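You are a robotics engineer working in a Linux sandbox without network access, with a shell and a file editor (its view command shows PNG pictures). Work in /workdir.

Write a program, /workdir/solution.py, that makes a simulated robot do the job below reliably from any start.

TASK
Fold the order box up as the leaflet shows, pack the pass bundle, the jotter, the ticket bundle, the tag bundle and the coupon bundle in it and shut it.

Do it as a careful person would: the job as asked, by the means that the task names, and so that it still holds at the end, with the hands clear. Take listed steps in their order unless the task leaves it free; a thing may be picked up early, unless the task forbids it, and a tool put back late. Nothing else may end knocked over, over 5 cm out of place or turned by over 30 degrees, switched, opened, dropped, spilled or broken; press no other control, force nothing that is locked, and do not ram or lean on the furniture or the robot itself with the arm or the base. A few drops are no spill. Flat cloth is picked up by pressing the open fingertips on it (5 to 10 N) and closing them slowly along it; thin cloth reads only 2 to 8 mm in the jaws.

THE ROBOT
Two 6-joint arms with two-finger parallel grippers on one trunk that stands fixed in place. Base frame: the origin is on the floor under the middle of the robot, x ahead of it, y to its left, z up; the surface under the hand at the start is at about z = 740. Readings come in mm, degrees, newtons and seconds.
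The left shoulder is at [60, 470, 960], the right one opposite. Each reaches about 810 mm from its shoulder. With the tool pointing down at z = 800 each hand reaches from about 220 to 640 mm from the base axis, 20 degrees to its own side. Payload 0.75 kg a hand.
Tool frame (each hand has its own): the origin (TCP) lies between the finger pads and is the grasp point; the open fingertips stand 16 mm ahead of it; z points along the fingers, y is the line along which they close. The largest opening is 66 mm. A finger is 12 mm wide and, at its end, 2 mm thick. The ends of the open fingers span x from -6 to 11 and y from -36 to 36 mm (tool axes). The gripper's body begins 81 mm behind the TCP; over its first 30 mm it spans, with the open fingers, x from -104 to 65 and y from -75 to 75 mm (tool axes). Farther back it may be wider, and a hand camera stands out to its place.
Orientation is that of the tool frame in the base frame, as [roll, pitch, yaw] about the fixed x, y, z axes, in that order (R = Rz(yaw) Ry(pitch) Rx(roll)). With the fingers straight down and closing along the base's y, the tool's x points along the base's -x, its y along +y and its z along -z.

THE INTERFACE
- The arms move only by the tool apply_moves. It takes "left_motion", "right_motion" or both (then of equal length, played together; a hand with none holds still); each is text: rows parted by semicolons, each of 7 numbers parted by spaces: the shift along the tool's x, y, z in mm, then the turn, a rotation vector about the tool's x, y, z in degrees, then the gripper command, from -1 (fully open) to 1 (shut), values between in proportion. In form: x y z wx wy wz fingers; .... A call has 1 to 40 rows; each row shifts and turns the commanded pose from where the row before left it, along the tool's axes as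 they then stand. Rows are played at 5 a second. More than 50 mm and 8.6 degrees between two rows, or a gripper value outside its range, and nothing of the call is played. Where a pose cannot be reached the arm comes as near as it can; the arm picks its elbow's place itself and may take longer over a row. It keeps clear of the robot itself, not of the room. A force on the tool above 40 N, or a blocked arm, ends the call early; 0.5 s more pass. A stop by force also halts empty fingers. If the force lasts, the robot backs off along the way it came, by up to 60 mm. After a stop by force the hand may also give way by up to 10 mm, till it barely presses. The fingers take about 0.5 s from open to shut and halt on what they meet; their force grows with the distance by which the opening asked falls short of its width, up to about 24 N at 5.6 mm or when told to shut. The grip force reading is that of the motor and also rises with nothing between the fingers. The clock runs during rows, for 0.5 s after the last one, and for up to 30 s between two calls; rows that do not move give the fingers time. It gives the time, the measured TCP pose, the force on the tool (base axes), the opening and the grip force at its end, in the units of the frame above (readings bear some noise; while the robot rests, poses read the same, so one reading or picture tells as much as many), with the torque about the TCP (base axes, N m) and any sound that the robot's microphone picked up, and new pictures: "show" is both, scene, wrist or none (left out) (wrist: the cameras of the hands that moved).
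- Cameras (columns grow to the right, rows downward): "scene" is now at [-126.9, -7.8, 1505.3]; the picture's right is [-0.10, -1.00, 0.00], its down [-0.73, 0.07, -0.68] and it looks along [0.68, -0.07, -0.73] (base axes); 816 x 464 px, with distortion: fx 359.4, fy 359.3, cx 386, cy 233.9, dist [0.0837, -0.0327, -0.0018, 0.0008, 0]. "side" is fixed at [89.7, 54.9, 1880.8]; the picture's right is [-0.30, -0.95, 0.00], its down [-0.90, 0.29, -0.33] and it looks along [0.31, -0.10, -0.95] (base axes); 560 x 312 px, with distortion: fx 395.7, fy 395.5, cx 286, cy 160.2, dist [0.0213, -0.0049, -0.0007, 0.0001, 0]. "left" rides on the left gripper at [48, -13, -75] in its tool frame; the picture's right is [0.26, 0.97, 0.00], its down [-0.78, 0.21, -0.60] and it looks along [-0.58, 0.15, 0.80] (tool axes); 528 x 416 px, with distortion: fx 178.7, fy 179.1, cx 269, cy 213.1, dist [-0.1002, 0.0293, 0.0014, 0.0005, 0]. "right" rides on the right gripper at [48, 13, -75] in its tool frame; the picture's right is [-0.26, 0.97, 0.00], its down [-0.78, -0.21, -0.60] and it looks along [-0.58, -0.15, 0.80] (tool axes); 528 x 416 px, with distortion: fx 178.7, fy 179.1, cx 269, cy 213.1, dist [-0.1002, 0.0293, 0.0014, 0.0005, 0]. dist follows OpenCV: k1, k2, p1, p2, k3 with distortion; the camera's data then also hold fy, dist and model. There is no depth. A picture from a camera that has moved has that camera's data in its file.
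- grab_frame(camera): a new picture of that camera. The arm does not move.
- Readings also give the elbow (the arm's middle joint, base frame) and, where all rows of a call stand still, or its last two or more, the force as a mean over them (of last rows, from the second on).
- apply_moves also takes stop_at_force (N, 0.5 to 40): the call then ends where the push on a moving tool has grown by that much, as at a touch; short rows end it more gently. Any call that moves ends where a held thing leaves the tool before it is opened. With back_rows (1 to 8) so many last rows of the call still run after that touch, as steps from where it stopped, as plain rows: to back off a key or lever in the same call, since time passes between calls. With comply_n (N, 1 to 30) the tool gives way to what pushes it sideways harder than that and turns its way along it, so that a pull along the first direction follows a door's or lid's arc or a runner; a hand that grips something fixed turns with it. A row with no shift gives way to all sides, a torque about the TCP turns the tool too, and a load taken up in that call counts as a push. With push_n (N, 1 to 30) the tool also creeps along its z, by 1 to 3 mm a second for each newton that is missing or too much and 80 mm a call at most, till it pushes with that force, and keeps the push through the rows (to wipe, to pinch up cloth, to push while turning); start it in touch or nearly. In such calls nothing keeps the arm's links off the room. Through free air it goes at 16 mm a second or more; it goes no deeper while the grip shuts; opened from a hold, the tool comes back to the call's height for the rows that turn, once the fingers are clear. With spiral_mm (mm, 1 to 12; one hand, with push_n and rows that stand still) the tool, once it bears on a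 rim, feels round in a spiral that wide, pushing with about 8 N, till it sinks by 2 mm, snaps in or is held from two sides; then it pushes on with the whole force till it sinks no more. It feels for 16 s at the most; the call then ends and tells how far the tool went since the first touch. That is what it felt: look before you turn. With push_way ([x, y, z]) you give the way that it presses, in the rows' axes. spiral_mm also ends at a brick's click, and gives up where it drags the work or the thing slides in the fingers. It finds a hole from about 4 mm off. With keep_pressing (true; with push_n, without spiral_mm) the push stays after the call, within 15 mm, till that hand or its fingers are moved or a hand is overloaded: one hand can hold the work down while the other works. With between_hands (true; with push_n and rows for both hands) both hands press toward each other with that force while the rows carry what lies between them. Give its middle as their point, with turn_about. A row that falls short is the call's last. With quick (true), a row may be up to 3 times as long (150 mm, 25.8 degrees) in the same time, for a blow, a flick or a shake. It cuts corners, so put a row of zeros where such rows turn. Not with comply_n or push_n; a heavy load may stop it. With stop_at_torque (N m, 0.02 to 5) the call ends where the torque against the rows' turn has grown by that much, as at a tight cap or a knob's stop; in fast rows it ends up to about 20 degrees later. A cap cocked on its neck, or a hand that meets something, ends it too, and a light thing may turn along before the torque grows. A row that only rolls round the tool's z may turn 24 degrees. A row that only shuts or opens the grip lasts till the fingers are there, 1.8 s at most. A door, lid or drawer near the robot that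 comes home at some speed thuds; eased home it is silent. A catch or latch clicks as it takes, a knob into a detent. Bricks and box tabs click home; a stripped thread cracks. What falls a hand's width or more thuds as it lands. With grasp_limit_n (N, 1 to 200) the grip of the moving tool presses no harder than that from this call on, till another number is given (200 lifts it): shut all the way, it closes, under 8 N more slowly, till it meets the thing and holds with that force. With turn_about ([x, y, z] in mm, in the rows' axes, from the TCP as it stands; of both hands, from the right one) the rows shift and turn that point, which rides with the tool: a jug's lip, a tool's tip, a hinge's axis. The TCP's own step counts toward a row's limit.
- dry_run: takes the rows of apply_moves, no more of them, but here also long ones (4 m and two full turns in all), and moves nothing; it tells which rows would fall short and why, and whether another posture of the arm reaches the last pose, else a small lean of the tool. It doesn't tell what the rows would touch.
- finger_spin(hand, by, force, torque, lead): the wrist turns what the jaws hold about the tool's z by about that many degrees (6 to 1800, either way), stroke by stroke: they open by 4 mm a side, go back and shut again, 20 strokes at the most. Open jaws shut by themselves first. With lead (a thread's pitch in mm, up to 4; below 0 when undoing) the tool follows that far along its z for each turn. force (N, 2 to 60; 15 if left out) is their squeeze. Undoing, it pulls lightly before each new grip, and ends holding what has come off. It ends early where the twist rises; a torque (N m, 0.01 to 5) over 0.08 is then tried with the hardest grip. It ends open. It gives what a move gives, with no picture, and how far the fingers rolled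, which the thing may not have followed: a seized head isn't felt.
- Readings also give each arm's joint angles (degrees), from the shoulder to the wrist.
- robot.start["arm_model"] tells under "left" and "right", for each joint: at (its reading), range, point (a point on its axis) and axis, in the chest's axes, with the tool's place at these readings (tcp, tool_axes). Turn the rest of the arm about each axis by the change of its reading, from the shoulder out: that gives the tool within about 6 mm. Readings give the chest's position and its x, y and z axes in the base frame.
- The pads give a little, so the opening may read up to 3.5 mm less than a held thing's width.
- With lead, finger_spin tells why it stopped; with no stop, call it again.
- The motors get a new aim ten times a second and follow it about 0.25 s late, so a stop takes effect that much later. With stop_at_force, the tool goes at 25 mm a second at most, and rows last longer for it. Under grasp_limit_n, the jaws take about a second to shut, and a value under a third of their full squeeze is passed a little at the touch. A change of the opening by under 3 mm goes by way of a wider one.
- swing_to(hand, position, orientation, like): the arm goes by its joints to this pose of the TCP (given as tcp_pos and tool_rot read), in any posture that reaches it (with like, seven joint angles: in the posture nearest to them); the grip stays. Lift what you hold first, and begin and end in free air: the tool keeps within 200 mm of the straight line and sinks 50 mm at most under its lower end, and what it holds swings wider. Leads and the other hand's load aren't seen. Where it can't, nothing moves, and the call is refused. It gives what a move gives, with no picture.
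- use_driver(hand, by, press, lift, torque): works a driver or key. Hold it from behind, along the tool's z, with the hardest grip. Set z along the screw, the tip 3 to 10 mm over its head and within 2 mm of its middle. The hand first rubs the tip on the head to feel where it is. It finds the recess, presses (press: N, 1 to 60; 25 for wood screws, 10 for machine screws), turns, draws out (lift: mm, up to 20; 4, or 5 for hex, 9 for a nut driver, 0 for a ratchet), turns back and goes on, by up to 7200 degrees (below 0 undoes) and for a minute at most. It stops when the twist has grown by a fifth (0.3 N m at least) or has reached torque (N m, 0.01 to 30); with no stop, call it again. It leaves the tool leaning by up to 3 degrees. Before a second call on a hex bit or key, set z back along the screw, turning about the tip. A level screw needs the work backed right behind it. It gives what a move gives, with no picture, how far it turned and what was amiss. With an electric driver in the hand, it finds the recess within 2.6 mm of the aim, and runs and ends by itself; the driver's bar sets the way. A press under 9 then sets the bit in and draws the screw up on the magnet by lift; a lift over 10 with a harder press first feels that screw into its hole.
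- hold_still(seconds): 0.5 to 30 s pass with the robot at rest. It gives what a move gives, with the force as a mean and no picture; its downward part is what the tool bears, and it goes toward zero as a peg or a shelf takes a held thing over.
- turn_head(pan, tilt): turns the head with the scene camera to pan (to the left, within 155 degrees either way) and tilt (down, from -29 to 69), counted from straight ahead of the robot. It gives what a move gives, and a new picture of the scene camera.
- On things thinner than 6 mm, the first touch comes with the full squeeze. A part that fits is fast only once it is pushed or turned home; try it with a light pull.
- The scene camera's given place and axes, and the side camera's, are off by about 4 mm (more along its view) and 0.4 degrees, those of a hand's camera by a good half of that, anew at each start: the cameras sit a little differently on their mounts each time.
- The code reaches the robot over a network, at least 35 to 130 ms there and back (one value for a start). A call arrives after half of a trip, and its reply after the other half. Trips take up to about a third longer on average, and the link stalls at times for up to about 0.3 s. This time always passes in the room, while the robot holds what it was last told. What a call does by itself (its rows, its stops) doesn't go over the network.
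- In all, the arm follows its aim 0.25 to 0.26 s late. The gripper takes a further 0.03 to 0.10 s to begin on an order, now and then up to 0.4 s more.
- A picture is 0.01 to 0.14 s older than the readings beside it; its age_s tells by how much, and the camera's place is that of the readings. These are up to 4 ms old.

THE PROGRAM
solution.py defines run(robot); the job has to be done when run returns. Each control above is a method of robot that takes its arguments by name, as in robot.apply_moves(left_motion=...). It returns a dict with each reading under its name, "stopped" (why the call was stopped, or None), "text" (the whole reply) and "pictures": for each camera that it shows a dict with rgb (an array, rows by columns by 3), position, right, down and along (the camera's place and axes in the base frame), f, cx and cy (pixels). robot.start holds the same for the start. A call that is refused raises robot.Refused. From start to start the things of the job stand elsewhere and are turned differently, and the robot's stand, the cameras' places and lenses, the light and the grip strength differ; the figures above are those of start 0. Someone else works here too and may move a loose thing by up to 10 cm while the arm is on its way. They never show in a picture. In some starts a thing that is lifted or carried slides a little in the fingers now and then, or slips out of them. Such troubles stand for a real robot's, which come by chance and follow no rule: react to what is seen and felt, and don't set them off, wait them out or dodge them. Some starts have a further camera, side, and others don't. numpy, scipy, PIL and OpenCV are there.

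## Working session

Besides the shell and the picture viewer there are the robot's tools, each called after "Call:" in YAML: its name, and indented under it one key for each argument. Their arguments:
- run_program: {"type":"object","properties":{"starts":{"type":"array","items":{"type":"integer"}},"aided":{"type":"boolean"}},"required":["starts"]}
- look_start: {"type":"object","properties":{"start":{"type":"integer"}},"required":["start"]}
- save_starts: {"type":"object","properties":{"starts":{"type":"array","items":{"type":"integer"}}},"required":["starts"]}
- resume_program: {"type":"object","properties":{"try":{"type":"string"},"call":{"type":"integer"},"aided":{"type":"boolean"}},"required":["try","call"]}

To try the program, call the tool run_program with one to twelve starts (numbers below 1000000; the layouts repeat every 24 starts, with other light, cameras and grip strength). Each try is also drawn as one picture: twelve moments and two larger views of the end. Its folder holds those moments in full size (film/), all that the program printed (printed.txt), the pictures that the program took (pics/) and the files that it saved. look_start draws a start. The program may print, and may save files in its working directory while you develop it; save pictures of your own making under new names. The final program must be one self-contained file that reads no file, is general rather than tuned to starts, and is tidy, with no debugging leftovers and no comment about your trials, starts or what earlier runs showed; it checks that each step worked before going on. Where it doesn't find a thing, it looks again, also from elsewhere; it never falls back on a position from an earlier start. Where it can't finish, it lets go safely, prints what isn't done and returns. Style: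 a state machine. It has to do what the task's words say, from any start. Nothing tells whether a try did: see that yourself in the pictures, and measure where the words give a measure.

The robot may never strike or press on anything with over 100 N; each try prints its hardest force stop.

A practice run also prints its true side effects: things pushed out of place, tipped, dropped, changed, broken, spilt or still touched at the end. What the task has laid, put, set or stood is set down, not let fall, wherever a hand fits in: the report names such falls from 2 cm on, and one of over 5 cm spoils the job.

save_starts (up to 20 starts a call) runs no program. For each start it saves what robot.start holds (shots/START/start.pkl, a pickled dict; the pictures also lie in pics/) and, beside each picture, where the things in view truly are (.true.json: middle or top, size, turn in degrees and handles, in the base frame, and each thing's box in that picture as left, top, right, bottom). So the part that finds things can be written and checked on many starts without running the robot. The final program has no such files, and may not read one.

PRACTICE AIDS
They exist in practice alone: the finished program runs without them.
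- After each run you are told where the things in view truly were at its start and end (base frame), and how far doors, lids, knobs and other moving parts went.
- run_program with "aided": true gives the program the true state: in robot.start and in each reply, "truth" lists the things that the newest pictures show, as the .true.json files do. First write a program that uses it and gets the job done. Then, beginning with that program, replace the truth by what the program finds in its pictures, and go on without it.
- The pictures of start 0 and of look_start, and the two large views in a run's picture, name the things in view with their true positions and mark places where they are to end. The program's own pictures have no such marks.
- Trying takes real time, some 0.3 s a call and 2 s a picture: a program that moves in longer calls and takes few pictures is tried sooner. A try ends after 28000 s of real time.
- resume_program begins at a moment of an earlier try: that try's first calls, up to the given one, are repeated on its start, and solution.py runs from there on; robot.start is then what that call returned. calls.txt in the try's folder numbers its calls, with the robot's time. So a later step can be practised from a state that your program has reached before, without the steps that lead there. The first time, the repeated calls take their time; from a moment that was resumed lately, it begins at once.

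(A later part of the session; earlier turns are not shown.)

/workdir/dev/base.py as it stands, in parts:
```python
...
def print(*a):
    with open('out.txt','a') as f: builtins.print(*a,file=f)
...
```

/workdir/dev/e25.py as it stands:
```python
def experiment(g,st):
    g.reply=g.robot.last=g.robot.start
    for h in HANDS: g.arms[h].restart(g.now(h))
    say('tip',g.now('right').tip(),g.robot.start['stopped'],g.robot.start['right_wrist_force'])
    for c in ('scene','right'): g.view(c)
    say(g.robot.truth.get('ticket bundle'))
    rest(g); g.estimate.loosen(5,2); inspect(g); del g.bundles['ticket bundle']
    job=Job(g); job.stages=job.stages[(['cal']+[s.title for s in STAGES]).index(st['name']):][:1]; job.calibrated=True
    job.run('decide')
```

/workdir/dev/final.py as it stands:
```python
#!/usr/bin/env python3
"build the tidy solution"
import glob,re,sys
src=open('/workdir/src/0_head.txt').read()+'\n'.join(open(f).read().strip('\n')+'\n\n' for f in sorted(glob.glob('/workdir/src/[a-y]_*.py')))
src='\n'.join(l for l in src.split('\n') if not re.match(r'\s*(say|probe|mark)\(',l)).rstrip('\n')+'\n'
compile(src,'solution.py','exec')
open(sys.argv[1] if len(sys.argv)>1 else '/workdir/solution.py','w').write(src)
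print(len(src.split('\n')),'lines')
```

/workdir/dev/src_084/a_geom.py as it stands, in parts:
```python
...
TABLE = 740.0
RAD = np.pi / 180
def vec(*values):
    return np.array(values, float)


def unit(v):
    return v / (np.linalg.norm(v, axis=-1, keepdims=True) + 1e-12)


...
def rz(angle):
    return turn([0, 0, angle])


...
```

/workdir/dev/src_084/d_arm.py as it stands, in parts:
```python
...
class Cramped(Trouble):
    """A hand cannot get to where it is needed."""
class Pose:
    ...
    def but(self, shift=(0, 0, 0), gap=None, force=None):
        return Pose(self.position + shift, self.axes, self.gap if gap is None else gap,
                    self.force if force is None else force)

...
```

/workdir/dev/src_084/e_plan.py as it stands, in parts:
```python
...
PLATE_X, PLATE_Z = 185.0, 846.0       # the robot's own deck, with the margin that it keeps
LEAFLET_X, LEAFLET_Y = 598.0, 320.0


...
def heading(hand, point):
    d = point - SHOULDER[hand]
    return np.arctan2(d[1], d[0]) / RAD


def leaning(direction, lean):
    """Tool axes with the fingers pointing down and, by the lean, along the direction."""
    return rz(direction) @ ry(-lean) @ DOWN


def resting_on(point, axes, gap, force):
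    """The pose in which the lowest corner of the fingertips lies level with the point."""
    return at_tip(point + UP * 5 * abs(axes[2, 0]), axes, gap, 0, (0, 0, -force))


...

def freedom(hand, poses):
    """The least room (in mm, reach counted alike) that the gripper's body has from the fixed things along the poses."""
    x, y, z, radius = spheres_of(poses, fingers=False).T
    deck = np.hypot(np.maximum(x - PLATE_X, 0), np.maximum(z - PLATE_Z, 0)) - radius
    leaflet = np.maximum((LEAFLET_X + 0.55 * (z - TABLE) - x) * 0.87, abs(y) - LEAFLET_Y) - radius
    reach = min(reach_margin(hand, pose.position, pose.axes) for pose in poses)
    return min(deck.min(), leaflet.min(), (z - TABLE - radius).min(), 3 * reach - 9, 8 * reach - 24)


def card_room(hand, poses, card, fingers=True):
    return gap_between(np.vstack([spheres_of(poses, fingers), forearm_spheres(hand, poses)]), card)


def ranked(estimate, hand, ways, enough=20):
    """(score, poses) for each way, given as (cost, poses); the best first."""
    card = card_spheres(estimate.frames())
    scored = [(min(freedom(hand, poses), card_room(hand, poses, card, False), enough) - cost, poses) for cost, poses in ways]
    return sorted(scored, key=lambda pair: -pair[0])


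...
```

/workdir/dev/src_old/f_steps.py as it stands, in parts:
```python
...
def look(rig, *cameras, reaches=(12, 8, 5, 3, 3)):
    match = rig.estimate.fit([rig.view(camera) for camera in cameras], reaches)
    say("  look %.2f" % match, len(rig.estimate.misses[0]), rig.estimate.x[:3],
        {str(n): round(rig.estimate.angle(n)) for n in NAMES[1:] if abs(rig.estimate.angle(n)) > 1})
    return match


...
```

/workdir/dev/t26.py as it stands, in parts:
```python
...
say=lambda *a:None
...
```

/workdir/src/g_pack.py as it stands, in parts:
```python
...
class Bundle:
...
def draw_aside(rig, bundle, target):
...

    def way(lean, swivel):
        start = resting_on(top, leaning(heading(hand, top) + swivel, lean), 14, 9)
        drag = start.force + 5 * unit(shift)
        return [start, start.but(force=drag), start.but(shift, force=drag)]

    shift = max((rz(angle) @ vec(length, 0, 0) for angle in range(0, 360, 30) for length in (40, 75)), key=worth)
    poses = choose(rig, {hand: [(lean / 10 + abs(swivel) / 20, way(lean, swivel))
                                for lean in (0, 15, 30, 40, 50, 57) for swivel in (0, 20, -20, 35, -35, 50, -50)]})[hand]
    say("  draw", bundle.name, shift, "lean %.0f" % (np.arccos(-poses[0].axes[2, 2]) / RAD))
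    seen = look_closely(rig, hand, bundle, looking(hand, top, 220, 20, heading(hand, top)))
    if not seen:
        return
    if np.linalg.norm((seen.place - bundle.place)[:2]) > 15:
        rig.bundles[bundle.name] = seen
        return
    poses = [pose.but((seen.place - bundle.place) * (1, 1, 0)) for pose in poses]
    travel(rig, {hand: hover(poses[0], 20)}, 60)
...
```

```bash
cd /workdir && python3 - <<'EOF'
def edit(p,*pairs):
    s=open(p).read()
    for a,b in pairs:
        assert s.count(a)==1,a
        s=s.replace(a,b)
    open(p,'w').write(s)
edit('src/e_plan.py',
('''LEAFLET_X, LEAFLET_Y = 598.0, 320.0
''','''LEAFLET_X, LEAFLET_Y = 598.0, 320.0   # the leaflet leans back somewhere beyond this x, and within this y to either side
'''),
('''def freedom(hand, poses):
    """The least room (in mm, reach counted alike) that the gripper's body has from the fixed things along the poses."""
''','''def freedom(hand, poses, vacant=(0, 0)):
    """The least room (in mm, reach counted alike) that the gripper's body has from the fixed things along the poses.

    The leaflet is taken to stand either behind the vacant spot (x, y) or beside it.
    """
'''),
('''    leaflet = np.maximum((LEAFLET_X + 0.55 * (z - TABLE) - x) * 0.87, abs(y) - LEAFLET_Y) - radius
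''','''    stands = (max(LEAFLET_X, vacant[0] + 15), LEAFLET_Y), (LEAFLET_X, min(LEAFLET_Y, abs(vacant[1]) - 20))
    leaflet = np.array([np.maximum((foot + 0.55 * (z - TABLE) - x) * 0.87, abs(y) - half) - radius for foot, half in stands])
'''),
('''def ranked(estimate, hand, ways, enough=20):''','''def ranked(estimate, hand, ways, enough=20, vacant=(0, 0)):'''),
('''    scored = [(min(freedom(hand, poses), card_room(hand, poses, card, False), enough) - cost, poses) for cost, poses in ways]
''','''    scored = [(min(freedom(hand, poses, vacant), card_room(hand, poses, card, False), enough) - cost, poses)
              for cost, poses in ways]
'''))
s=open('src/g_pack.py').read()
a=s.index('    def way(lean, swivel):\n        start = resting_on(top'); b=s.index('    say("  draw"')
s=s[:a]+'''    def way(lean, swivel):
        direction = heading(hand, top) + swivel
        start = resting_on(top + rz(direction) @ vec(6, 0, 0), leaning(direction, lean), 14, 9)
        drag = start.force + 5 * unit(shift)
        return lean / 5 + abs(swivel) / 15, [start, start.but(force=drag), start.but(shift, force=drag)]

    shift = max((rz(angle) @ vec(length, 0, 0) for angle in range(0, 360, 30) for length in (40, 75)), key=worth)
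    ways = [way(lean, swivel) for lean in (0, 15, 30, 40) for swivel in (0, 20, -20, 35, -35, 50, -50)]
    score, poses = ranked(rig.estimate, hand, ways, vacant=bundle.place)[0]
    if score < -18:
        raise Cramped("the %s hand cannot get at the %s" % (hand, bundle.name))
'''+s[b:]
s=s.replace('''"lean %.0f" % (np.arccos(-poses[0].axes[2, 2]) / RAD))''','''"lean %.0f score %.0f" % (np.arccos(-poses[0].axes[2, 2]) / RAD, score))''')
open('src/g_pack.py','w').write(s)
EOF
(timeout 550 python3 dev/t26.py 1 55 far > /tmp/a1.txt 2>&1 &  timeout 550 python3 dev/t26.py 2 55 far > /tmp/a2.txt 2>&1; wait); cat /tmp/a1.txt /tmp/a2.txt | grep -v ", 0)\]" | cut -c1-200; python3 dev/b.py e25.py 085:98 "pack the jotter"
```

```text
20 coupon bundle [ 653.8 -306.1 -148.7] ok [([-75.0, 0.0], 40)]
18 coupon bundle [ 675.4 -322.6 -128.1] ok [([-75.0, 0.0], 40)]
13 coupon bundle [ 673.2 -289.7  122.5] ok [([-75.0, 0.0], 40)]
18 coupon bundle [ 740.7 -425.9 -104. ] ok [([-75.0, 0.0], 40)]
18 coupon bundle [ 734.  -405.1 -101.8] ok [([-75.0, 0.0], 40)]
11 jotter [ 666.   319.5 -162.2] ok [([-65.0, 38.0], 40)]
21 coupon bundle [ 741.4 -485.3  -30.3] ok [([-75.0, 0.0], 40)]
18 coupon bundle [ 752.6 -437.5 -117.7] ok [([-75.0, 0.0], 40)]
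22 coupon bundle [ 732.6 -423.   -47.7] ok [([-75.0, 0.0], 40)]
8 ticket bundle [ 710.2 -401.4  -19.7] ok [([-65.0, -38.0], 30)]
8 ticket bundle [ 642.1 -356.8  -25.2] ok [([-75.0, 0.0], 40)]
9 coupon bundle [ 683.7 -323.1   22.3] ok [([-65.0, -38.0], 40)]
18 coupon bundle [ 726.4 -340.  -100.2] ok [([-65.0, -38.0], 40)]
1 tag bundle [ 662.6 -264.8 -162.6] ok [([-65.0, -38.0], 40)]
22 coupon bundle [ 700.1 -312.7  -62.5] ok [([-38.0, -65.0], 40)]
8 ticket bundle [ 704.9 -315.3  -18.5] ok [([-75.0, 0.0], 40)]
2 ticket bundle [ 700.8 -310.   -66. ] ok [([-65.0, -38.0], 40)]
Counter({'ok': 33, 'ok drawn': 22}) 105
5 tag bundle [ 704.2 -289.9  131.6] ok [([-75.0, 0.0], 40), ([-65.0, -38.0], 30)]
11 jotter [ 646.7  323.9 -158.3] ok [([-65.0, 38.0], 40)]
   TIGHT right 2.6 [ 766.5 -385.6  759.2] [  2.3  67.4  40.8  25.9  37.3 -40.3] move
8 ticket bundle [ 761.1 -388.3  -16.5] ok [([-65.0, -38.0], 40)]
14 coupon bundle [ 685.3 -282.4  118.4] ok [([-75.0, 0.0], 40), ([-65.0, -38.0], 30)]
18 coupon bundle [ 711.1 -453.8 -113.3] ok [([-75.0, 0.0], 30)]
13 coupon bundle [ 671.1 -337.9  120.9] ok [([-65.0, -38.0], 40)]
22 coupon bundle [ 692.7 -427.8  -62.2] ok [([-75.0, 0.0], 30)]
18 coupon bundle [ 760.7 -416.8 -109.6] ok [([-75.0, 0.0], 40)]
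22 coupon bundle [ 703.6 -422.2  -48.2] ok [([-75.0, 0.0], 30)]
9 coupon bundle [ 666.5 -292.9   19.2] ok [([-75.0, 0.0], 40)]
9 coupon bundle [ 669.5 -285.5   17.6] ok [([-75.0, 0.0], 40)]
5 tag bundle [ 667.1 -315.4  144.6] ok [([-75.0, 0.0], 40)]
11 jotter [ 723.8  298.8 -155.9] ok [([-75.0, 0.0], 40), ([-65.0, 38.0], 40)]
2 ticket bundle [ 653.6 -345.2  -64.5] ok [([-38.0, -65.0], 40)]
18 coupon bundle [ 720.5 -325.2  -92.7] ok [([-65.0, -38.0], 40)]
21 coupon bundle [ 676.2 -363.4  -18.1] ok [([-75.0, 0.0], 40)]
9 coupon bundle [ 688.3 -280.6   -2.4] ok [([-75.0, 0.0], 40)]
18 coupon bundle [ 684.4 -297.6 -119. ] ok [([-65.0, -38.0], 40)]
11 jotter [ 691.4  273.5 -152.5] ok [([-75.0, 0.0], 40)]
13 coupon bundle [ 723.4 -344.1   98. ] ok [([-75.0, 0.0], 40)]
Counter({'ok': 30, 'ok drawn': 25}) 127
resume 085_start98 411
```

Call:
resume_program:
  try: "084_start98"
  call: 390
  aided: true

```text
start 98: the program ran to its end; ended at 915 s after 39 calls; force stops 0; side effects: none; picture: runs/088_start98/film.png
truly, at the start (base frame, mm): order box middle [410.0, 80.0, 741.0], turned -172.0 degrees; pass bundle middle [373.0, 376.0, 748.0], turned -28.0 degrees; order box inside top [411.0, 78.0, 743.0], turned -172.0 degrees; jotter middle [561.0, 384.0, 748.0], turned 42.0 degrees; ticket bundle middle [626.0, -300.0, 748.0], turned -62.0 degrees; tag bundle middle [333.0, -444.0, 748.0], turned 96.0 degrees; coupon bundle middle [509.0, -385.0, 748.0], turned -135.0 degrees; order box right side middle [289.0, 63.0, 741.0], turned to 0.0 degrees (shut 90.0, open 0.0); order box right front ear middle [273.0, 180.0, 741.0], turned to -0.0 degrees (shut 90.0, open 0.0); order box front wall middle [394.0, 196.0, 741.0], turned to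 -0.0 degrees (shut 90.0, open 0.0); order box wall top middle [390.0, 225.0, 741.0], turned to -0.0 degrees (shut 90.0, open 0.0); order box lid flap middle [457.0, -253.0, 741.0], turned to 0.0 degrees (shut 90.0, open 0.0); order box right back ear middle [306.0, -52.0, 741.0], turned to 0.0 degrees (shut 90.0, open 0.0); order box right lid wing middle [332.0, -166.0, 741.0], turned to 0.0 degrees (shut 90.0, open 0.0); order box back wall middle [427.0, -36.0, 741.0], turned to -0.0 degrees (shut 90.0, open 0.0); order box inner wall middle [386.0, 253.0, 741.0], turned to -0.0 degrees (shut 90.0, open 0.0)
truly, at the end (base frame, mm): order box middle [357.0, 3.0, 741.0], turned -95.0 degrees; pass bundle middle [343.0, 44.0, 751.0], turned -6.0 degrees; order box inside top [359.0, 3.0, 743.0], turned -95.0 degrees; jotter middle [344.0, 43.0, 767.0], turned -6.0 degrees; ticket bundle middle [335.0, -38.0, 751.0], turned -4.0 degrees; tag bundle middle [333.0, -444.0, 748.0], turned 96.0 degrees; coupon bundle middle [509.0, -385.0, 748.0], turned -135.0 degrees; order box right lid wing middle [537.0, -106.0, 845.0], turned to 87.8 degrees (shut 90.0, open 0.0); order box right side middle [349.0, -93.0, 767.0], turned to 89.8 degrees (shut 90.0, open 0.0); order box left side middle [366.0, 99.0, 767.0], turned to 89.8 degrees (shut 90.0, open 0.0); order box left front ear middle [275.0, 78.0, 767.0], turned to 89.6 degrees (shut 90.0, open 0.0); order box right back ear middle [442.0, -73.0, 767.0], turned to 85.3 degrees (shut 90.0, open 0.0)
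truly, parts that move: order box right side turns from 90 (shut) to 0 (open) degrees: 0 at the start, 0 to 89.8 on the way, 89.8 at the end; order box right front ear turns from 90 (shut) to 0 (open) degrees: -0 at the start, -0 to -0 on the way, -0 at the end; order box front wall turns from 90 (shut) to 0 (open) degrees: -0 at the start, -0 to 89.5 on the way, 89.5 at the end; order box wall top turns from 90 (shut) to 0 (open) degrees: -0 at the start, -0 to 94.8 on the way, 94.8 at the end; order box lid flap turns from 90 (shut) to 0 (open) degrees: 0 at the start, 0 to 56 on the way, 56 at the end; order box right back ear turns from 90 (shut) to 0 (open) degrees: 0 at the start, 0 to 85.3 on the way, 85.3 at the end; order box right lid wing turns from 90 (shut) to 0 (open) degrees: 0 at the start, 0 to 87.8 on the way, 87.8 at the end; order box back wall turns from 90 (shut) to 0 (open) degrees: -0 at the start, -0 to 33.9 on the way, 33.9 at the end
```

```bash
cd /workdir && cut -c1-200 runs/088_start98/out.txt | head -50
```

```text
tip [ 621.3 -307.5  777.1] None [-0.1, 0.2, 1.9]
{'name': 'ticket bundle', 'centre': [680.0, -323.0, 748.0], 'size': [90.0, 45.0, 16.0], 'yaw': -58.0, 'tilt': 0, 'foot_top_z': [740.0, 756.0]}
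  fit [90.] [560] (356 0 84.3) F90 T90 I90 B27 L17 P53 Sn90 Sf93 Wn73 Wf88 Enf85 Eff85 Enb81 Efb85 || (357 3 85) F90 T95 I84 B34 L8 P56 Sn90 Sf90 Wn88 Wf89 Eff90 Enb85 Efb85
  see ticket bundle scene [ 686. -335.  -60.] 0.68 rival 0.16 [0.68, 0.21] off [ 2.8 -8.8] -2 z0 tilt 0
  see tag bundle scene [ 326. -446.   94.] 0.78 rival 0.29 [0.78, 0.32] off [-1.3  7.2] -2 z0 tilt 0
  see coupon bundle scene [ 503. -390. -136.] 0.74 rival 0.33 [0.74, 0.15] off [ 7.8 -0.7] -1 z0 tilt 0
  transfer ticket bundle left -99
  draw ticket bundle [-65.  -37.5   0. ] lean 40 score -11
  see ticket bundle right [ 687. -336.  -60.] 0.71 rival 0.24 [0.71, 0.16] off [ 4.1 -8.5] -2 z0 tilt 0
  felt 0.7
   PROBE on the bundle 430 || (357 3 85) B34 L8 P56 Sn90 Sf90 Wn88 Wf89 Enb85
  see ticket bundle scene [ 622. -373.  -60.] 0.70 rival 0.15 [0.7, 0.22] off [ 2.1 -8.2] -1 z0 tilt 0
  see tag bundle scene [ 326. -446.   94.] 0.78 rival 0.29 [0.78, 0.34] off [-1.3  7.2] -2 z0 tilt 0
  see coupon bundle scene [ 503. -389. -136.] 0.73 rival 0.33 [0.73, 0.15] off [ 7.1 -1.4] -1 z0 tilt 0
  transfer ticket bundle right 8
  see ticket bundle right [ 624. -373.  -60.] 0.73 rival 0.19 [0.73, 0.11] off [ 3.1 -6.5] -1 z0 tilt 0
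  touch 0.1 [-9.7, -2.2, 10.2]
  see ticket bundle right [ 320.2 -177.6  -18.5] 0.34 rival 0.06 [0.34, 0.01] off [-3.7 -3.9] -0 z29 tilt 0
  slid 0.0
  confirm 0.97 [0.6 0.7 0.1]
  down [-0.3 -0.5  0.5]
  see ticket bundle right [333.9 -41.7  -3.7] 0.89 rival 0.28 [0.07, 0.89] off [-0.8 -3.8] 0 z3 tilt 0
== MARK pack the ticket bundle call 449 t 909.4 (356 0 84.3) F90 T90 I90 B27 L17 P53 Sn90 Sf93 Wn73 Wf88 Enf85 Eff85 Enb81 Efb85 || (357 3 85) F90 T95 I84 B34 L8 P56 Sn90 Sf90 Wn88 Wf89 Eff90 Enb85 Ef
```

```bash
cd /workdir && cat > dev/sig.py <<'EOF'
import sys,itertools
for d in sys.argv[1:]:
    L=[l.split() for l in open(f'/workdir/runs/{d}/calls.txt')]
    out=[]
    for k,g in itertools.groupby(L,key=lambda l:l[3]):
        g=list(g); c={'apply_moves':'m','grab_frame':'g','swing_to':'SWING'}[k]
        out.append(f"{c}{len(g)}"+(f"@{g[0][0]}/{g[0][1]}s" if c=='SWING' else '')+('\n' if c=='g' and len(g)==3 else ''))
    print(d,' | '.join(x.strip() for x in ' '.join(out).split('\n')),'\n')
EOF
python3 dev/sig.py 084_start98 084_start91 084_start93 084_start97
```

```text
084_start98 SWING2@1/1.7s m1 g1 m2 g1 m2 g1 m2 g1 m2 g1 m2 g1 m1 g1 m2 g1 m2 g1 m2 g1 m2 g1 m2 g1 m1 g1 m1 g1 m1 g1 m5 g3 | m1 g1 m5 g3 | m1 g1 m5 g3 | m1 g1 m8 g3 | m1 g1 m5 g3 | m1 g1 m8 g3 | m1 g1 m5 g3 | m1 g1 m9 g3 | m1 g1 m9 g3 | m1 g1 m9 g3 | m1 g1 m9 g3 | m1 g1 m5 g3 | m1 g1 m5 g3 | m1 g1 m8 g3 | m1 g1 m8 g3 | m1 g1 m23 g3 | m1 g1 m5 g3 | m1 g1 m8 SWING1@267/530.7s m1 SWING1@269/532.5s m1 g3 | m1 g1 m10 g3 | m1 g1 m7 g3 | m1 g1 m9 g3 | m1 g1 m9 g3 | m1 g1 m9 g3 | m2 g1 m9 g3 | m1 g1 m4 g1 m1 g1 m5 g1 m1 g1 m4 g1 m1 g1 m5 g1 m1 g1 m5 g1 m5 g3 | m5 g3 | m5 g3 | m5 g3 | m5 g3 | m5 g3 | m5 g3 | m5 g3 | m5 

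084_start91 SWING2@1/2.7s m1 g1 m2 g1 m2 g1 m2 g1 m2 g1 m2 g1 m1 g1 m2 g1 m2 g1 m2 g1 m2 g1 m2 g1 m1 g1 m1 g1 m1 g1 m4 g1 m6 g1 m1 g1 m4 g1 m6 g1 m1 g1 m5 g3 | m1 g1 m5 g3 | m1 g1 m8 g3 | m1 g1 m6 g3 | m1 g1 m5 g3 | m1 g1 m5 g3 | m1 g1 m5 g3 | m1 g1 m8 g3 | m1 g1 m5 g3 | m1 g1 m9 g3 | m1 g1 m9 g3 | m1 g1 m9 g3 | m1 g1 m9 g3 | m1 g1 m5 g3 | m1 g1 m5 g3 | m1 g1 m8 g3 | m1 g1 m8 g3 | m1 g1 m23 SWING1@293/568.1s m1 SWING1@295/570.0s m1 g3 | m1 g1 m5 g3 | m1 g1 m5 g3 | m1 g1 m5 g3 | m1 g1 m7 SWING1@339/634.8s m1 SWING1@341/636.6s m1 g3 | m1 g1 m10 g3 | m1 g1 m7 g3 | m1 g1 m9 g3 | m1 g1 m9 g3 | m1 g1 m9 g3 | m2 g1 m9 g3 | m1 g1 m4 g1 m1 g1 m5 g1 m1 g1 m4 g1 m1 g1 m5 g1 m1 g1 m4 g1 m1 g1 m5 g1 m1 g1 m4 g1 m1 g1 m5 g1 m1 g1 m4 g1 m1 g1 m5 g1 m2 g1 m9 g3 | m1 g1 m11 g3 | m1 

084_start93 SWING2@1/1.8s m1 g1 m2 g1 m2 g1 m2 g1 m2 g1 m2 g1 m1 g1 m2 g1 m2 g1 m2 g1 m2 g1 m2 g1 m1 g1 m1 g1 m1 g1 m4 g1 m6 g1 m1 g1 m4 g1 m6 g1 m1 g1 m5 g3 | m1 g1 m5 g3 | m1 g1 m5 g3 | m1 g1 m8 g3 | m1 g1 m5 g3 | m1 g1 m8 SWING1@132/218.8s m1 SWING1@134/220.4s m1 g3 | m1 g1 m8 g3 | m1 g1 m5 g3 | m1 g1 m9 g3 | m1 g1 m9 g3 | m1 g1 m9 g3 | m1 g1 m9 g3 | m1 g1 m5 g3 | m1 g1 m5 g3 | m1 g1 m8 g3 | m1 g1 m8 g3 | m1 g1 m19 SWING1@285/546.3s m1 SWING1@287/548.1s m1 g3 | m1 g1 m5 g3 | m1 g1 m5 g3 | m1 g1 m5 g3 | m1 g1 m5 g3 | m1 g1 m10 g3 | m1 g1 m7 g3 | m1 g1 m9 g3 | m1 g1 m9 g3 | m1 g1 m9 g3 | m2 g1 m9 g3 | m1 g1 m4 g1 m1 g1 m5 g1 m1 g1 m4 g1 m1 g1 m5 g1 m1 g1 m4 g1 m1 g1 m5 g1 m1 g1 m4 g1 m1 g1 m5 g1 m1 g1 m4 g1 m1 g1 m5 g1 m2 g1 m9 g3 | m1 g1 m11 g3 | m1 

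084_start97 SWING2@1/1.5s m1 g1 m2 g1 m2 g1 m2 g1 m2 g1 m2 g1 m1 g1 m2 g1 m2 g1 m2 g1 m2 g1 m2 g1 m1 g1 m1 g1 m1 g1 m4 g1 m6 g1 m1 g1 m5 g3 | m1 g1 m5 g3 | m1 g1 m8 g3 | m1 g1 m6 g3 | m1 g1 m8 g3 | m1 g1 m5 g1 m6 g1 m1 g1 m5 g3 | m1 g1 m9 g3 | m1 g1 m9 g3 | m1 g1 m9 g3 | m1 g1 m9 g3 | m1 g1 m5 g3 | m1 g1 m8 g3 | m1 g1 m8 g3 | m1 g1 m25 SWING1@256/527.1s m1 SWING1@258/529.0s m1 g3 | m1 g1 m5 g3 | m1 g1 m5 g3 | m1 g1 m10 g3 | m1 g1 m7 g3 | m1 g1 m9 g3 | m1 g1 m9 g3 | m1 g1 m9 g3 | m2 g1 m9 g3 | m1 g1 m4 g1 m1 g1 m5 g1 m1 g1 m4 g1 m1 g1 m5 g1 m1 g1 m4 g1 m1 g1 m5 g1 m1 g1 m4 g1 m1 g1 m5 g1 m1 g1 m4 g1 m1 g1 m5 g1 m2 g1 m9 g3 | m1 g1 m11 g3 | m1 
```

```bash
cd /workdir && cat > solution.py <<'EOF'
import cv2, numpy as np
def run(robot):
    print(robot.start['text'][:900])
    ims=[robot.grab_frame(camera=c)['pictures'][c]['rgb'] for c in ('scene','left','right')]
    s=ims[0][100:400,200:650]; s=cv2.resize(s,(624,416))
    cv2.imwrite('look.png',np.hstack([s,ims[1],ims[2]])[...,::-1])
EOF
```

```text
(no output)
```

Call:
resume_program:
  try: "084_start98"
  call: 261

```text
start 98: the program ran to its end; ended at 524 s after 3 calls; force stops 1, the hardest at 40 N; side effects: none; picture: runs/089_start98/film.png
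truly, at the start (base frame, mm): order box middle [410.0, 80.0, 741.0], turned -172.0 degrees; pass bundle middle [373.0, 376.0, 748.0], turned -28.0 degrees; order box inside top [411.0, 78.0, 743.0], turned -172.0 degrees; jotter middle [561.0, 384.0, 748.0], turned 42.0 degrees; ticket bundle middle [626.0, -300.0, 748.0], turned -62.0 degrees; tag bundle middle [333.0, -444.0, 748.0], turned 96.0 degrees; coupon bundle middle [509.0, -385.0, 748.0], turned -135.0 degrees; order box right side middle [289.0, 63.0, 741.0], turned to 0.0 degrees (shut 90.0, open 0.0); order box right front ear middle [273.0, 180.0, 741.0], turned to -0.0 degrees (shut 90.0, open 0.0); order box front wall middle [394.0, 196.0, 741.0], turned to -0.0 degrees (shut 90.0, open 0.0); order box wall top middle [390.0, 225.0, 741.0], turned to -0.0 degrees (shut 90.0, open 0.0); order box lid flap middle [457.0, -253.0, 741.0], turned to 0.0 degrees (shut 90.0, open 0.0); order box right back ear middle [306.0, -52.0, 741.0], turned to 0.0 degrees (shut 90.0, open 0.0); order box right lid wing middle [332.0, -166.0, 741.0], turned to 0.0 degrees (shut 90.0, open 0.0); order box back wall middle [427.0, -36.0, 741.0], turned to -0.0 degrees (shut 90.0, open 0.0); order box inner wall middle [386.0, 253.0, 741.0], turned to -0.0 degrees (shut 90.0, open 0.0)
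truly, at the end (base frame, mm): order box middle [391.0, 15.0, 741.0], turned 177.0 degrees; pass bundle middle [373.0, 376.0, 748.0], turned -28.0 degrees; order box inside top [391.0, 13.0, 743.0], turned 177.0 degrees; jotter middle [561.0, 384.0, 748.0], turned 42.0 degrees; ticket bundle middle [626.0, -300.0, 748.0], turned -62.0 degrees; tag bundle middle [333.0, -444.0, 748.0], turned 96.0 degrees; coupon bundle middle [509.0, -385.0, 748.0], turned -135.0 degrees; order box lid flap middle [371.0, -320.0, 748.0], turned to 16.9 degrees (shut 90.0, open 0.0); order box lid middle [378.0, -214.0, 741.0], turned to -0.0 degrees (shut 90.0, open 0.0); order box right lid wing middle [266.0, -211.0, 742.0], turned to 0.5 degrees (shut 90.0, open 0.0); order box wall top middle [396.0, 103.0, 792.0], turned to 94.1 degrees (shut 90.0, open 0.0); order box left lid wing middle [489.0, -224.0, 742.0], turned to 0.4 degrees (shut 90.0, open 0.0); order box right front ear middle [329.0, 107.0, 767.0], turned to 89.6 degrees (shut 90.0, open 0.0); order box right side middle [295.0, 20.0, 767.0], turned to 90.4 degrees (shut 90.0, open 0.0); order box inner wall middle [396.0, 99.0, 767.0], turned to 85.1 degrees (shut 90.0, open 0.0); order box front wall middle [397.0, 107.0, 767.0], turned to 89.5 degrees (shut 90.0, open 0.0)
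truly, parts that move: order box right side turns from 90 (shut) to 0 (open) degrees: 0 at the start, 0 to 150.7 on the way, 90.4 at the end; order box right front ear turns from 90 (shut) to 0 (open) degrees: -0 at the start, -37.8 to 143.6 on the way, 89.6 at the end; order box front wall turns from 90 (shut) to 0 (open) degrees: -0 at the start, -0.2 to 90.7 on the way, 89.5 at the end; order box wall top turns from 90 (shut) to 0 (open) degrees: -0 at the start, -0 to 122.4 on the way, 94.1 at the end; order box lid flap turns from 90 (shut) to 0 (open) degrees: 0 at the start, 0 to 16.9 on the way, 16.9 at the end; order box right back ear turns from 90 (shut) to 0 (open) degrees: 0 at the start, -38.3 to 138.5 on the way, 80.4 at the end; order box right lid wing turns from 90 (shut) to 0 (open) degrees: 0 at the start, 0 to 0.5 on the way, 0.5 at the end; order box back wall turns from 90 (shut) to 0 (open) degrees: -0 at the start, -0.2 to 0.3 on the way, -0 at the end
t: 523.6
left_tcp_pos: [333.2, 75.9, 918.3]
left_tool_rot: [179.4, 23.0, 107.7]
left_wrist_force: [-1.1, 0.7, -0.4]
left_torque: [-0.09, -0.1, 0.01]
left_finger_gap: 66.1
left_grip_force: 0.1
left_joint angles: [52.3, 15.1, 0.0, 101.0, 10.6, 42.5, -26.4]
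left_elbow: [142.7, 363.1, 1233.9]
right_tcp_pos: [368.3, -303.0, 768.1]
right_tool_rot: [144.7, -3.4, -4.4]
right_wrist_force: [0.4, 0.4, 0.4]
right_torque: [-0.1, 0.08, 0.02]
right_finger_gap: 41.4
right_grip_force: 0.1
right_joint angles: [42.6, 37.1, 0.0, 103.8, -27.8, 67.3, -114.7]
right_elbow: [227.9, -314.8, 1162.9]
right joints allow a turn about the tool's z of: [290.0, -60.0]
chest position: [0.2, 0.1, 959.9]
chest axes: [[1.0, 0.0, 0.0], [0.0, 1.0, 0.0], [0.0, 0.0, 1.0]]
head pan, tilt: [5.3, 45.8]
stops so far: 1, the hardest at 40 N
stopped in row 7 (right hand): the force on the tool passed its limit at 40 N (the readings a
```

Call:
resume_program:
  try: "084_start91"
  call: 333

```text
start 91: the program ran to its end; ended at 626 s after 3 calls; force stops 1, the hardest at 40 N; side effects: order box is still touched; picture: runs/090_start91/film.png
truly, at the start (base frame, mm): order box middle [332.0, -69.0, 741.0], turned -165.0 degrees; pass bundle middle [293.0, 215.0, 748.0], turned -59.0 degrees; order box inside top [333.0, -70.0, 743.0], turned -165.0 degrees; jotter middle [452.0, 295.0, 748.0], turned -46.0 degrees; ticket bundle middle [253.0, -507.0, 748.0], turned -122.0 degrees; tag bundle middle [392.0, -508.0, 748.0], turned 20.0 degrees; coupon bundle middle [636.0, -550.0, 748.0], turned -2.0 degrees; order box lid flap middle [421.0, -393.0, 741.0], turned to 0.0 degrees (shut 90.0, open 0.0); order box right lid wing middle [286.0, -322.0, 741.0], turned to 0.0 degrees (shut 90.0, open 0.0); order box lid middle [393.0, -290.0, 741.0], turned to 0.0 degrees (shut 90.0, open 0.0); order box left lid wing middle [502.0, -263.0, 741.0], turned to 0.0 degrees (shut 90.0, open 0.0); order box front wall middle [301.0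, 45.0, 741.0], turned to -0.0 degrees (shut 90.0, open 0.0); order box wall top middle [294.0, 72.0, 741.0], turned to -0.0 degrees (shut 90.0, open 0.0); order box inner wall middle [286.0, 100.0, 741.0], turned to -0.0 degrees (shut 90.0, open 0.0); order box right front ear middle [184.0, 13.0, 741.0], turned to -0.0 degrees (shut 90.0, open 0.0); order box right side middle [214.0, -101.0, 741.0], turned to 0.0 degrees (shut 90.0, open 0.0)
truly, at the end (base frame, mm): order box middle [386.0, 14.0, 741.0], turned 175.0 degrees; pass bundle middle [294.0, 319.0, 748.0], turned -32.0 degrees; order box inside top [386.0, 12.0, 743.0], turned 175.0 degrees; jotter middle [453.0, 319.0, 748.0], turned -23.0 degrees; ticket bundle middle [253.0, -507.0, 748.0], turned -122.0 degrees; tag bundle middle [392.0, -508.0, 748.0], turned 20.0 degrees; coupon bundle middle [636.0, -550.0, 748.0], turned -2.0 degrees; order box lid flap middle [359.0, -321.0, 747.0], turned to 16.1 degrees (shut 90.0, open 0.0); order box inner wall middle [393.0, 98.0, 767.0], turned to 84.8 degrees (shut 90.0, open 0.0); order box front wall middle [394.0, 106.0, 767.0], turned to 89.5 degrees (shut 90.0, open 0.0); order box wall top middle [393.0, 102.0, 792.0], turned to 94.3 degrees (shut 90.0, open 0.0); order box left front ear middle [460.0, 97.0, 767.0], turned to 89.6 degrees (shut 90.0, open 0.0); order box right front ear middle [326.0, 108.0, 767.0], turned to 89.6 degrees (shut 90.0, open 0.0); order box left side middle [482.0, 6.0, 767.0], turned to 89.8 degrees (shut 90.0, open 0.0); order box right side middle [290.0, 22.0, 767.0], turned to 90.3 degrees (shut 90.0, open 0.0); order box lid middle [367.0, -214.0, 742.0], turned to -0.0 degrees (shut 90.0, open 0.0)
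truly, parts that move: order box lid flap turns from 90 (shut) to 0 (open) degrees: 0 at the start, 0 to 39.5 on the way, 16.1 at the end; order box right lid wing turns from 90 (shut) to 0 (open) degrees: 0 at the start, 0 to 0.4 on the way, 0.3 at the end; order box lid turns from 90 (shut) to 0 (open) degrees: 0 at the start, -0.2 to 0.1 on the way, -0 at the end; order box left lid wing turns from 90 (shut) to 0 (open) degrees: 0 at the start, 0 to 0.5 on the way, 0.5 at the end; order box front wall turns from 90 (shut) to 0 (open) degrees: -0 at the start, -0.2 to 90.6 on the way, 89.5 at the end; order box wall top turns from 90 (shut) to 0 (open) degrees: -0 at the start, -0 to 125.7 on the way, 94.3 at the end; order box inner wall turns from 90 (shut) to 0 (open) degrees: -0 at the start, -1.6 to 108.8 on the way, 84.8 at the end; order box right front ear turns from 90 (shut) to 0 (open) degrees: -0 at the start, -61.2 to 145.2 on the way, 89.6 at the end
t: 625.7
left_tcp_pos: [395.4, 49.4, 765.5]
left_tool_rot: [180.0, -23.2, -93.4]
left_wrist_force: [-1.2, 1.5, 4.5]
left_torque: [0.02, -0.02, -0.02]
left_finger_gap: 29.6
left_grip_force: 0.0
left_joint angles: [45.2, 43.3, 0.0, 85.7, 28.2, 38.5, 111.5]
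left_elbow: [235.1, 293.2, 1138.0]
right_tcp_pos: [353.7, -329.7, 764.8]
right_tool_rot: [148.9, 0.2, 175.9]
right_wrist_force: [1.8, 1.6, 0.3]
right_torque: [0.07, -0.02, -0.06]
right_finger_gap: 55.9
right_grip_force: 0.0
right_joint angles: [7.5, 23.1, 0.0, 134.2, 65.3, 33.9, -47.7]
right_elbow: [231.1, -448.0, 1213.1]
right joints allow a turn about the tool's z of: [220.0, -120.0]
chest position: [-0.0, 0.1, 960.2]
chest axes: [[1.0, 0.0001, 0.0001], [-0.0001, 1.0, -0.0001], [-0.0001, 0.0001, 1.0]]
head pan, tilt: [-8.9, 57.8]
stops so far: 1, the hardest at 40 N
stopped in row 5 (right hand): the force on the tool passed its limit
```

Call:
resume_program:
  try: "084_start93"
  call: 126

```text
start 93: the program ran to its end; ended at 212 s after 3 calls; force stops 1, the hardest at 40 N; side effects: order box left side is still touched; picture: runs/091_start93/film.png
truly, at the start (base frame, mm): order box middle [432.0, 58.0, 741.0], turned 152.0 degrees; pass bundle middle [314.0, 324.0, 748.0], turned 22.0 degrees; order box inside top [431.0, 56.0, 743.0], turned 152.0 degrees; jotter middle [450.0, 337.0, 748.0], turned -138.0 degrees; ticket bundle middle [358.0, -450.0, 748.0], turned 172.0 degrees; tag bundle middle [282.0, -345.0, 748.0], turned -140.0 degrees; coupon bundle middle [652.0, -446.0, 748.0], turned -26.0 degrees; order box right side middle [324.0, 116.0, 741.0], turned to 0.0 degrees (shut 90.0, open 0.0); order box lid middle [323.0, -144.0, 741.0], turned to 0.0 degrees (shut 90.0, open 0.0); order box right back ear middle [269.0, 13.0, 741.0], turned to 0.0 degrees (shut 90.0, open 0.0); order box lid flap middle [272.0, -239.0, 741.0], turned to 0.0 degrees (shut 90.0, open 0.0); order box left lid wing middle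 [420.0, -200.0, 741.0], turned to 0.0 degrees (shut 90.0, open 0.0); order box right lid wing middle [223.0, -94.0, 741.0], turned to 0.0 degrees (shut 90.0, open 0.0); order box right front ear middle [380.0, 219.0, 741.0], turned to -0.0 degrees (shut 90.0, open 0.0); order box back wall middle [376.0, -46.0, 741.0], turned to -0.0 degrees (shut 90.0, open 0.0); order box front wall middle [488.0, 161.0, 741.0], turned to -0.0 degrees (shut 90.0, open 0.0)
truly, at the end (base frame, mm): order box middle [406.0, 39.0, 741.0], turned -179.0 degrees; pass bundle middle [314.0, 324.0, 748.0], turned 22.0 degrees; order box inside top [406.0, 37.0, 743.0], turned -179.0 degrees; jotter middle [451.0, 360.0, 748.0], turned 167.0 degrees; ticket bundle middle [358.0, -450.0, 748.0], turned 172.0 degrees; tag bundle middle [486.0, -431.0, 748.0], turned -175.0 degrees; coupon bundle middle [652.0, -446.0, 748.0], turned -26.0 degrees; order box left front ear middle [527.0, 157.0, 748.0], turned to 0.7 degrees (shut 90.0, open 0.0); order box left side middle [528.0, 40.0, 747.0], turned to 13.2 degrees (shut 90.0, open 0.0); order box front wall middle [405.0, 156.0, 742.0], turned to 0.9 degrees (shut 90.0, open 0.0); order box wall top middle [405.0, 185.0, 742.0], turned to 0.6 degrees (shut 90.0, open 0.0); order box inner wall middle [405.0, 213.0, 743.0], turned to -0.0 degrees (shut 90.0, open 0.0); order box right back ear middle [302.0, -78.0, 767.0], turned to -17.6 degrees (shut 90.0, open 0.0); order box left back ear middle [529.0, -77.0, 747.0], turned to 0.0 degrees (shut 90.0, open 0.0); order box back wall middle [408.0, -79.0, 742.0], turned to 0.1 degrees (shut 90.0, open 0.0); order box lid middle [409.0, -191.0, 742.0], turned to -0.1 degrees (shut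 90.0, open 0.0)
truly, parts that move: order box right side turns from 90 (shut) to 0 (open) degrees: 0 at the start, 0 to 150.6 on the way, 88.4 at the end; order box lid turns from 90 (shut) to 0 (open) degrees: 0 at the start, -0.2 to 0 on the way, -0.1 at the end; order box right back ear turns from 90 (shut) to 0 (open) degrees: 0 at the start, -38.3 to 0.1 on the way, -17.6 at the end; order box lid flap turns from 90 (shut) to 0 (open) degrees: 0 at the start, 0 to 0.3 on the way, 0.3 at the end; order box left lid wing turns from 90 (shut) to 0 (open) degrees: 0 at the start, 0 to 0.4 on the way, 0.4 at the end; order box right lid wing turns from 90 (shut) to 0 (open) degrees: 0 at the start, 0 to 0.2 on the way, 0.2 at the end; order box right front ear turns from 90 (shut) to 0 (open) degrees: -0 at the start, -37.9 to 0.2 on the way, -17.3 at the end; order box back wall turns from 90 (shut) to 0 (open) degrees: -0 at the start, -0 to 0.2 on the way, 0.1 at the end
t: 211.2
left_tcp_pos: [509.9, 101.1, 772.4]
left_tool_rot: [143.5, 13.1, 79.8]
left_wrist_force: [-1.8, 1.7, 2.9]
left_torque: [0.13, 0.03, 0.0]
left_finger_gap: 46.1
left_grip_force: 0.2
left_joint angles: [42.6, 42.8, 0.0, 91.8, -50.7, 12.3, -6.4]
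left_elbow: [242.0, 302.1, 1139.1]
right_tcp_pos: [366.1, -118.9, 928.9]
right_tool_rot: [178.8, 25.9, -115.7]
right_wrist_force: [2.5, 2.1, 1.1]
right_torque: [-0.16, 0.06, 0.04]
right_finger_gap: 64.1
right_grip_force: 0.1
right_joint angles: [44.9, 11.0, 0.0, 105.6, 14.8, 40.1, -29.2]
right_elbow: [142.1, -388.0, 1242.9]
left joints allow a turn about the tool's z of: [170.0, -180.0]
chest position: [-0.2, -0.1, 960.3]
chest axes: [[1.0, 0.0, 0.0001], [0.0, 1.0, 0.0], [-0.0001, 0.0, 1.0]]
head pan, tilt: [1.7, 49.2]
stops so far: 1, the hardest at 40 N
stopped in row 7 (left hand): the force on the tool passed its limit at 40 N (the readi
```

```bash
cd /workdir && python3 dev/final.py && python3 -c "
import cv2,glob,numpy as np
fs=sorted(glob.glob('runs/089*/look.png')+glob.glob('runs/09[01]*/look.png')); print(fs)
cv2.imwrite('pics/m.png',np.vstack([cv2.imread(f) for f in fs]))"
```

```text
2079 lines
['runs/089_start98/look.png', 'runs/090_start91/look.png', 'runs/091_start93/look.png']
```

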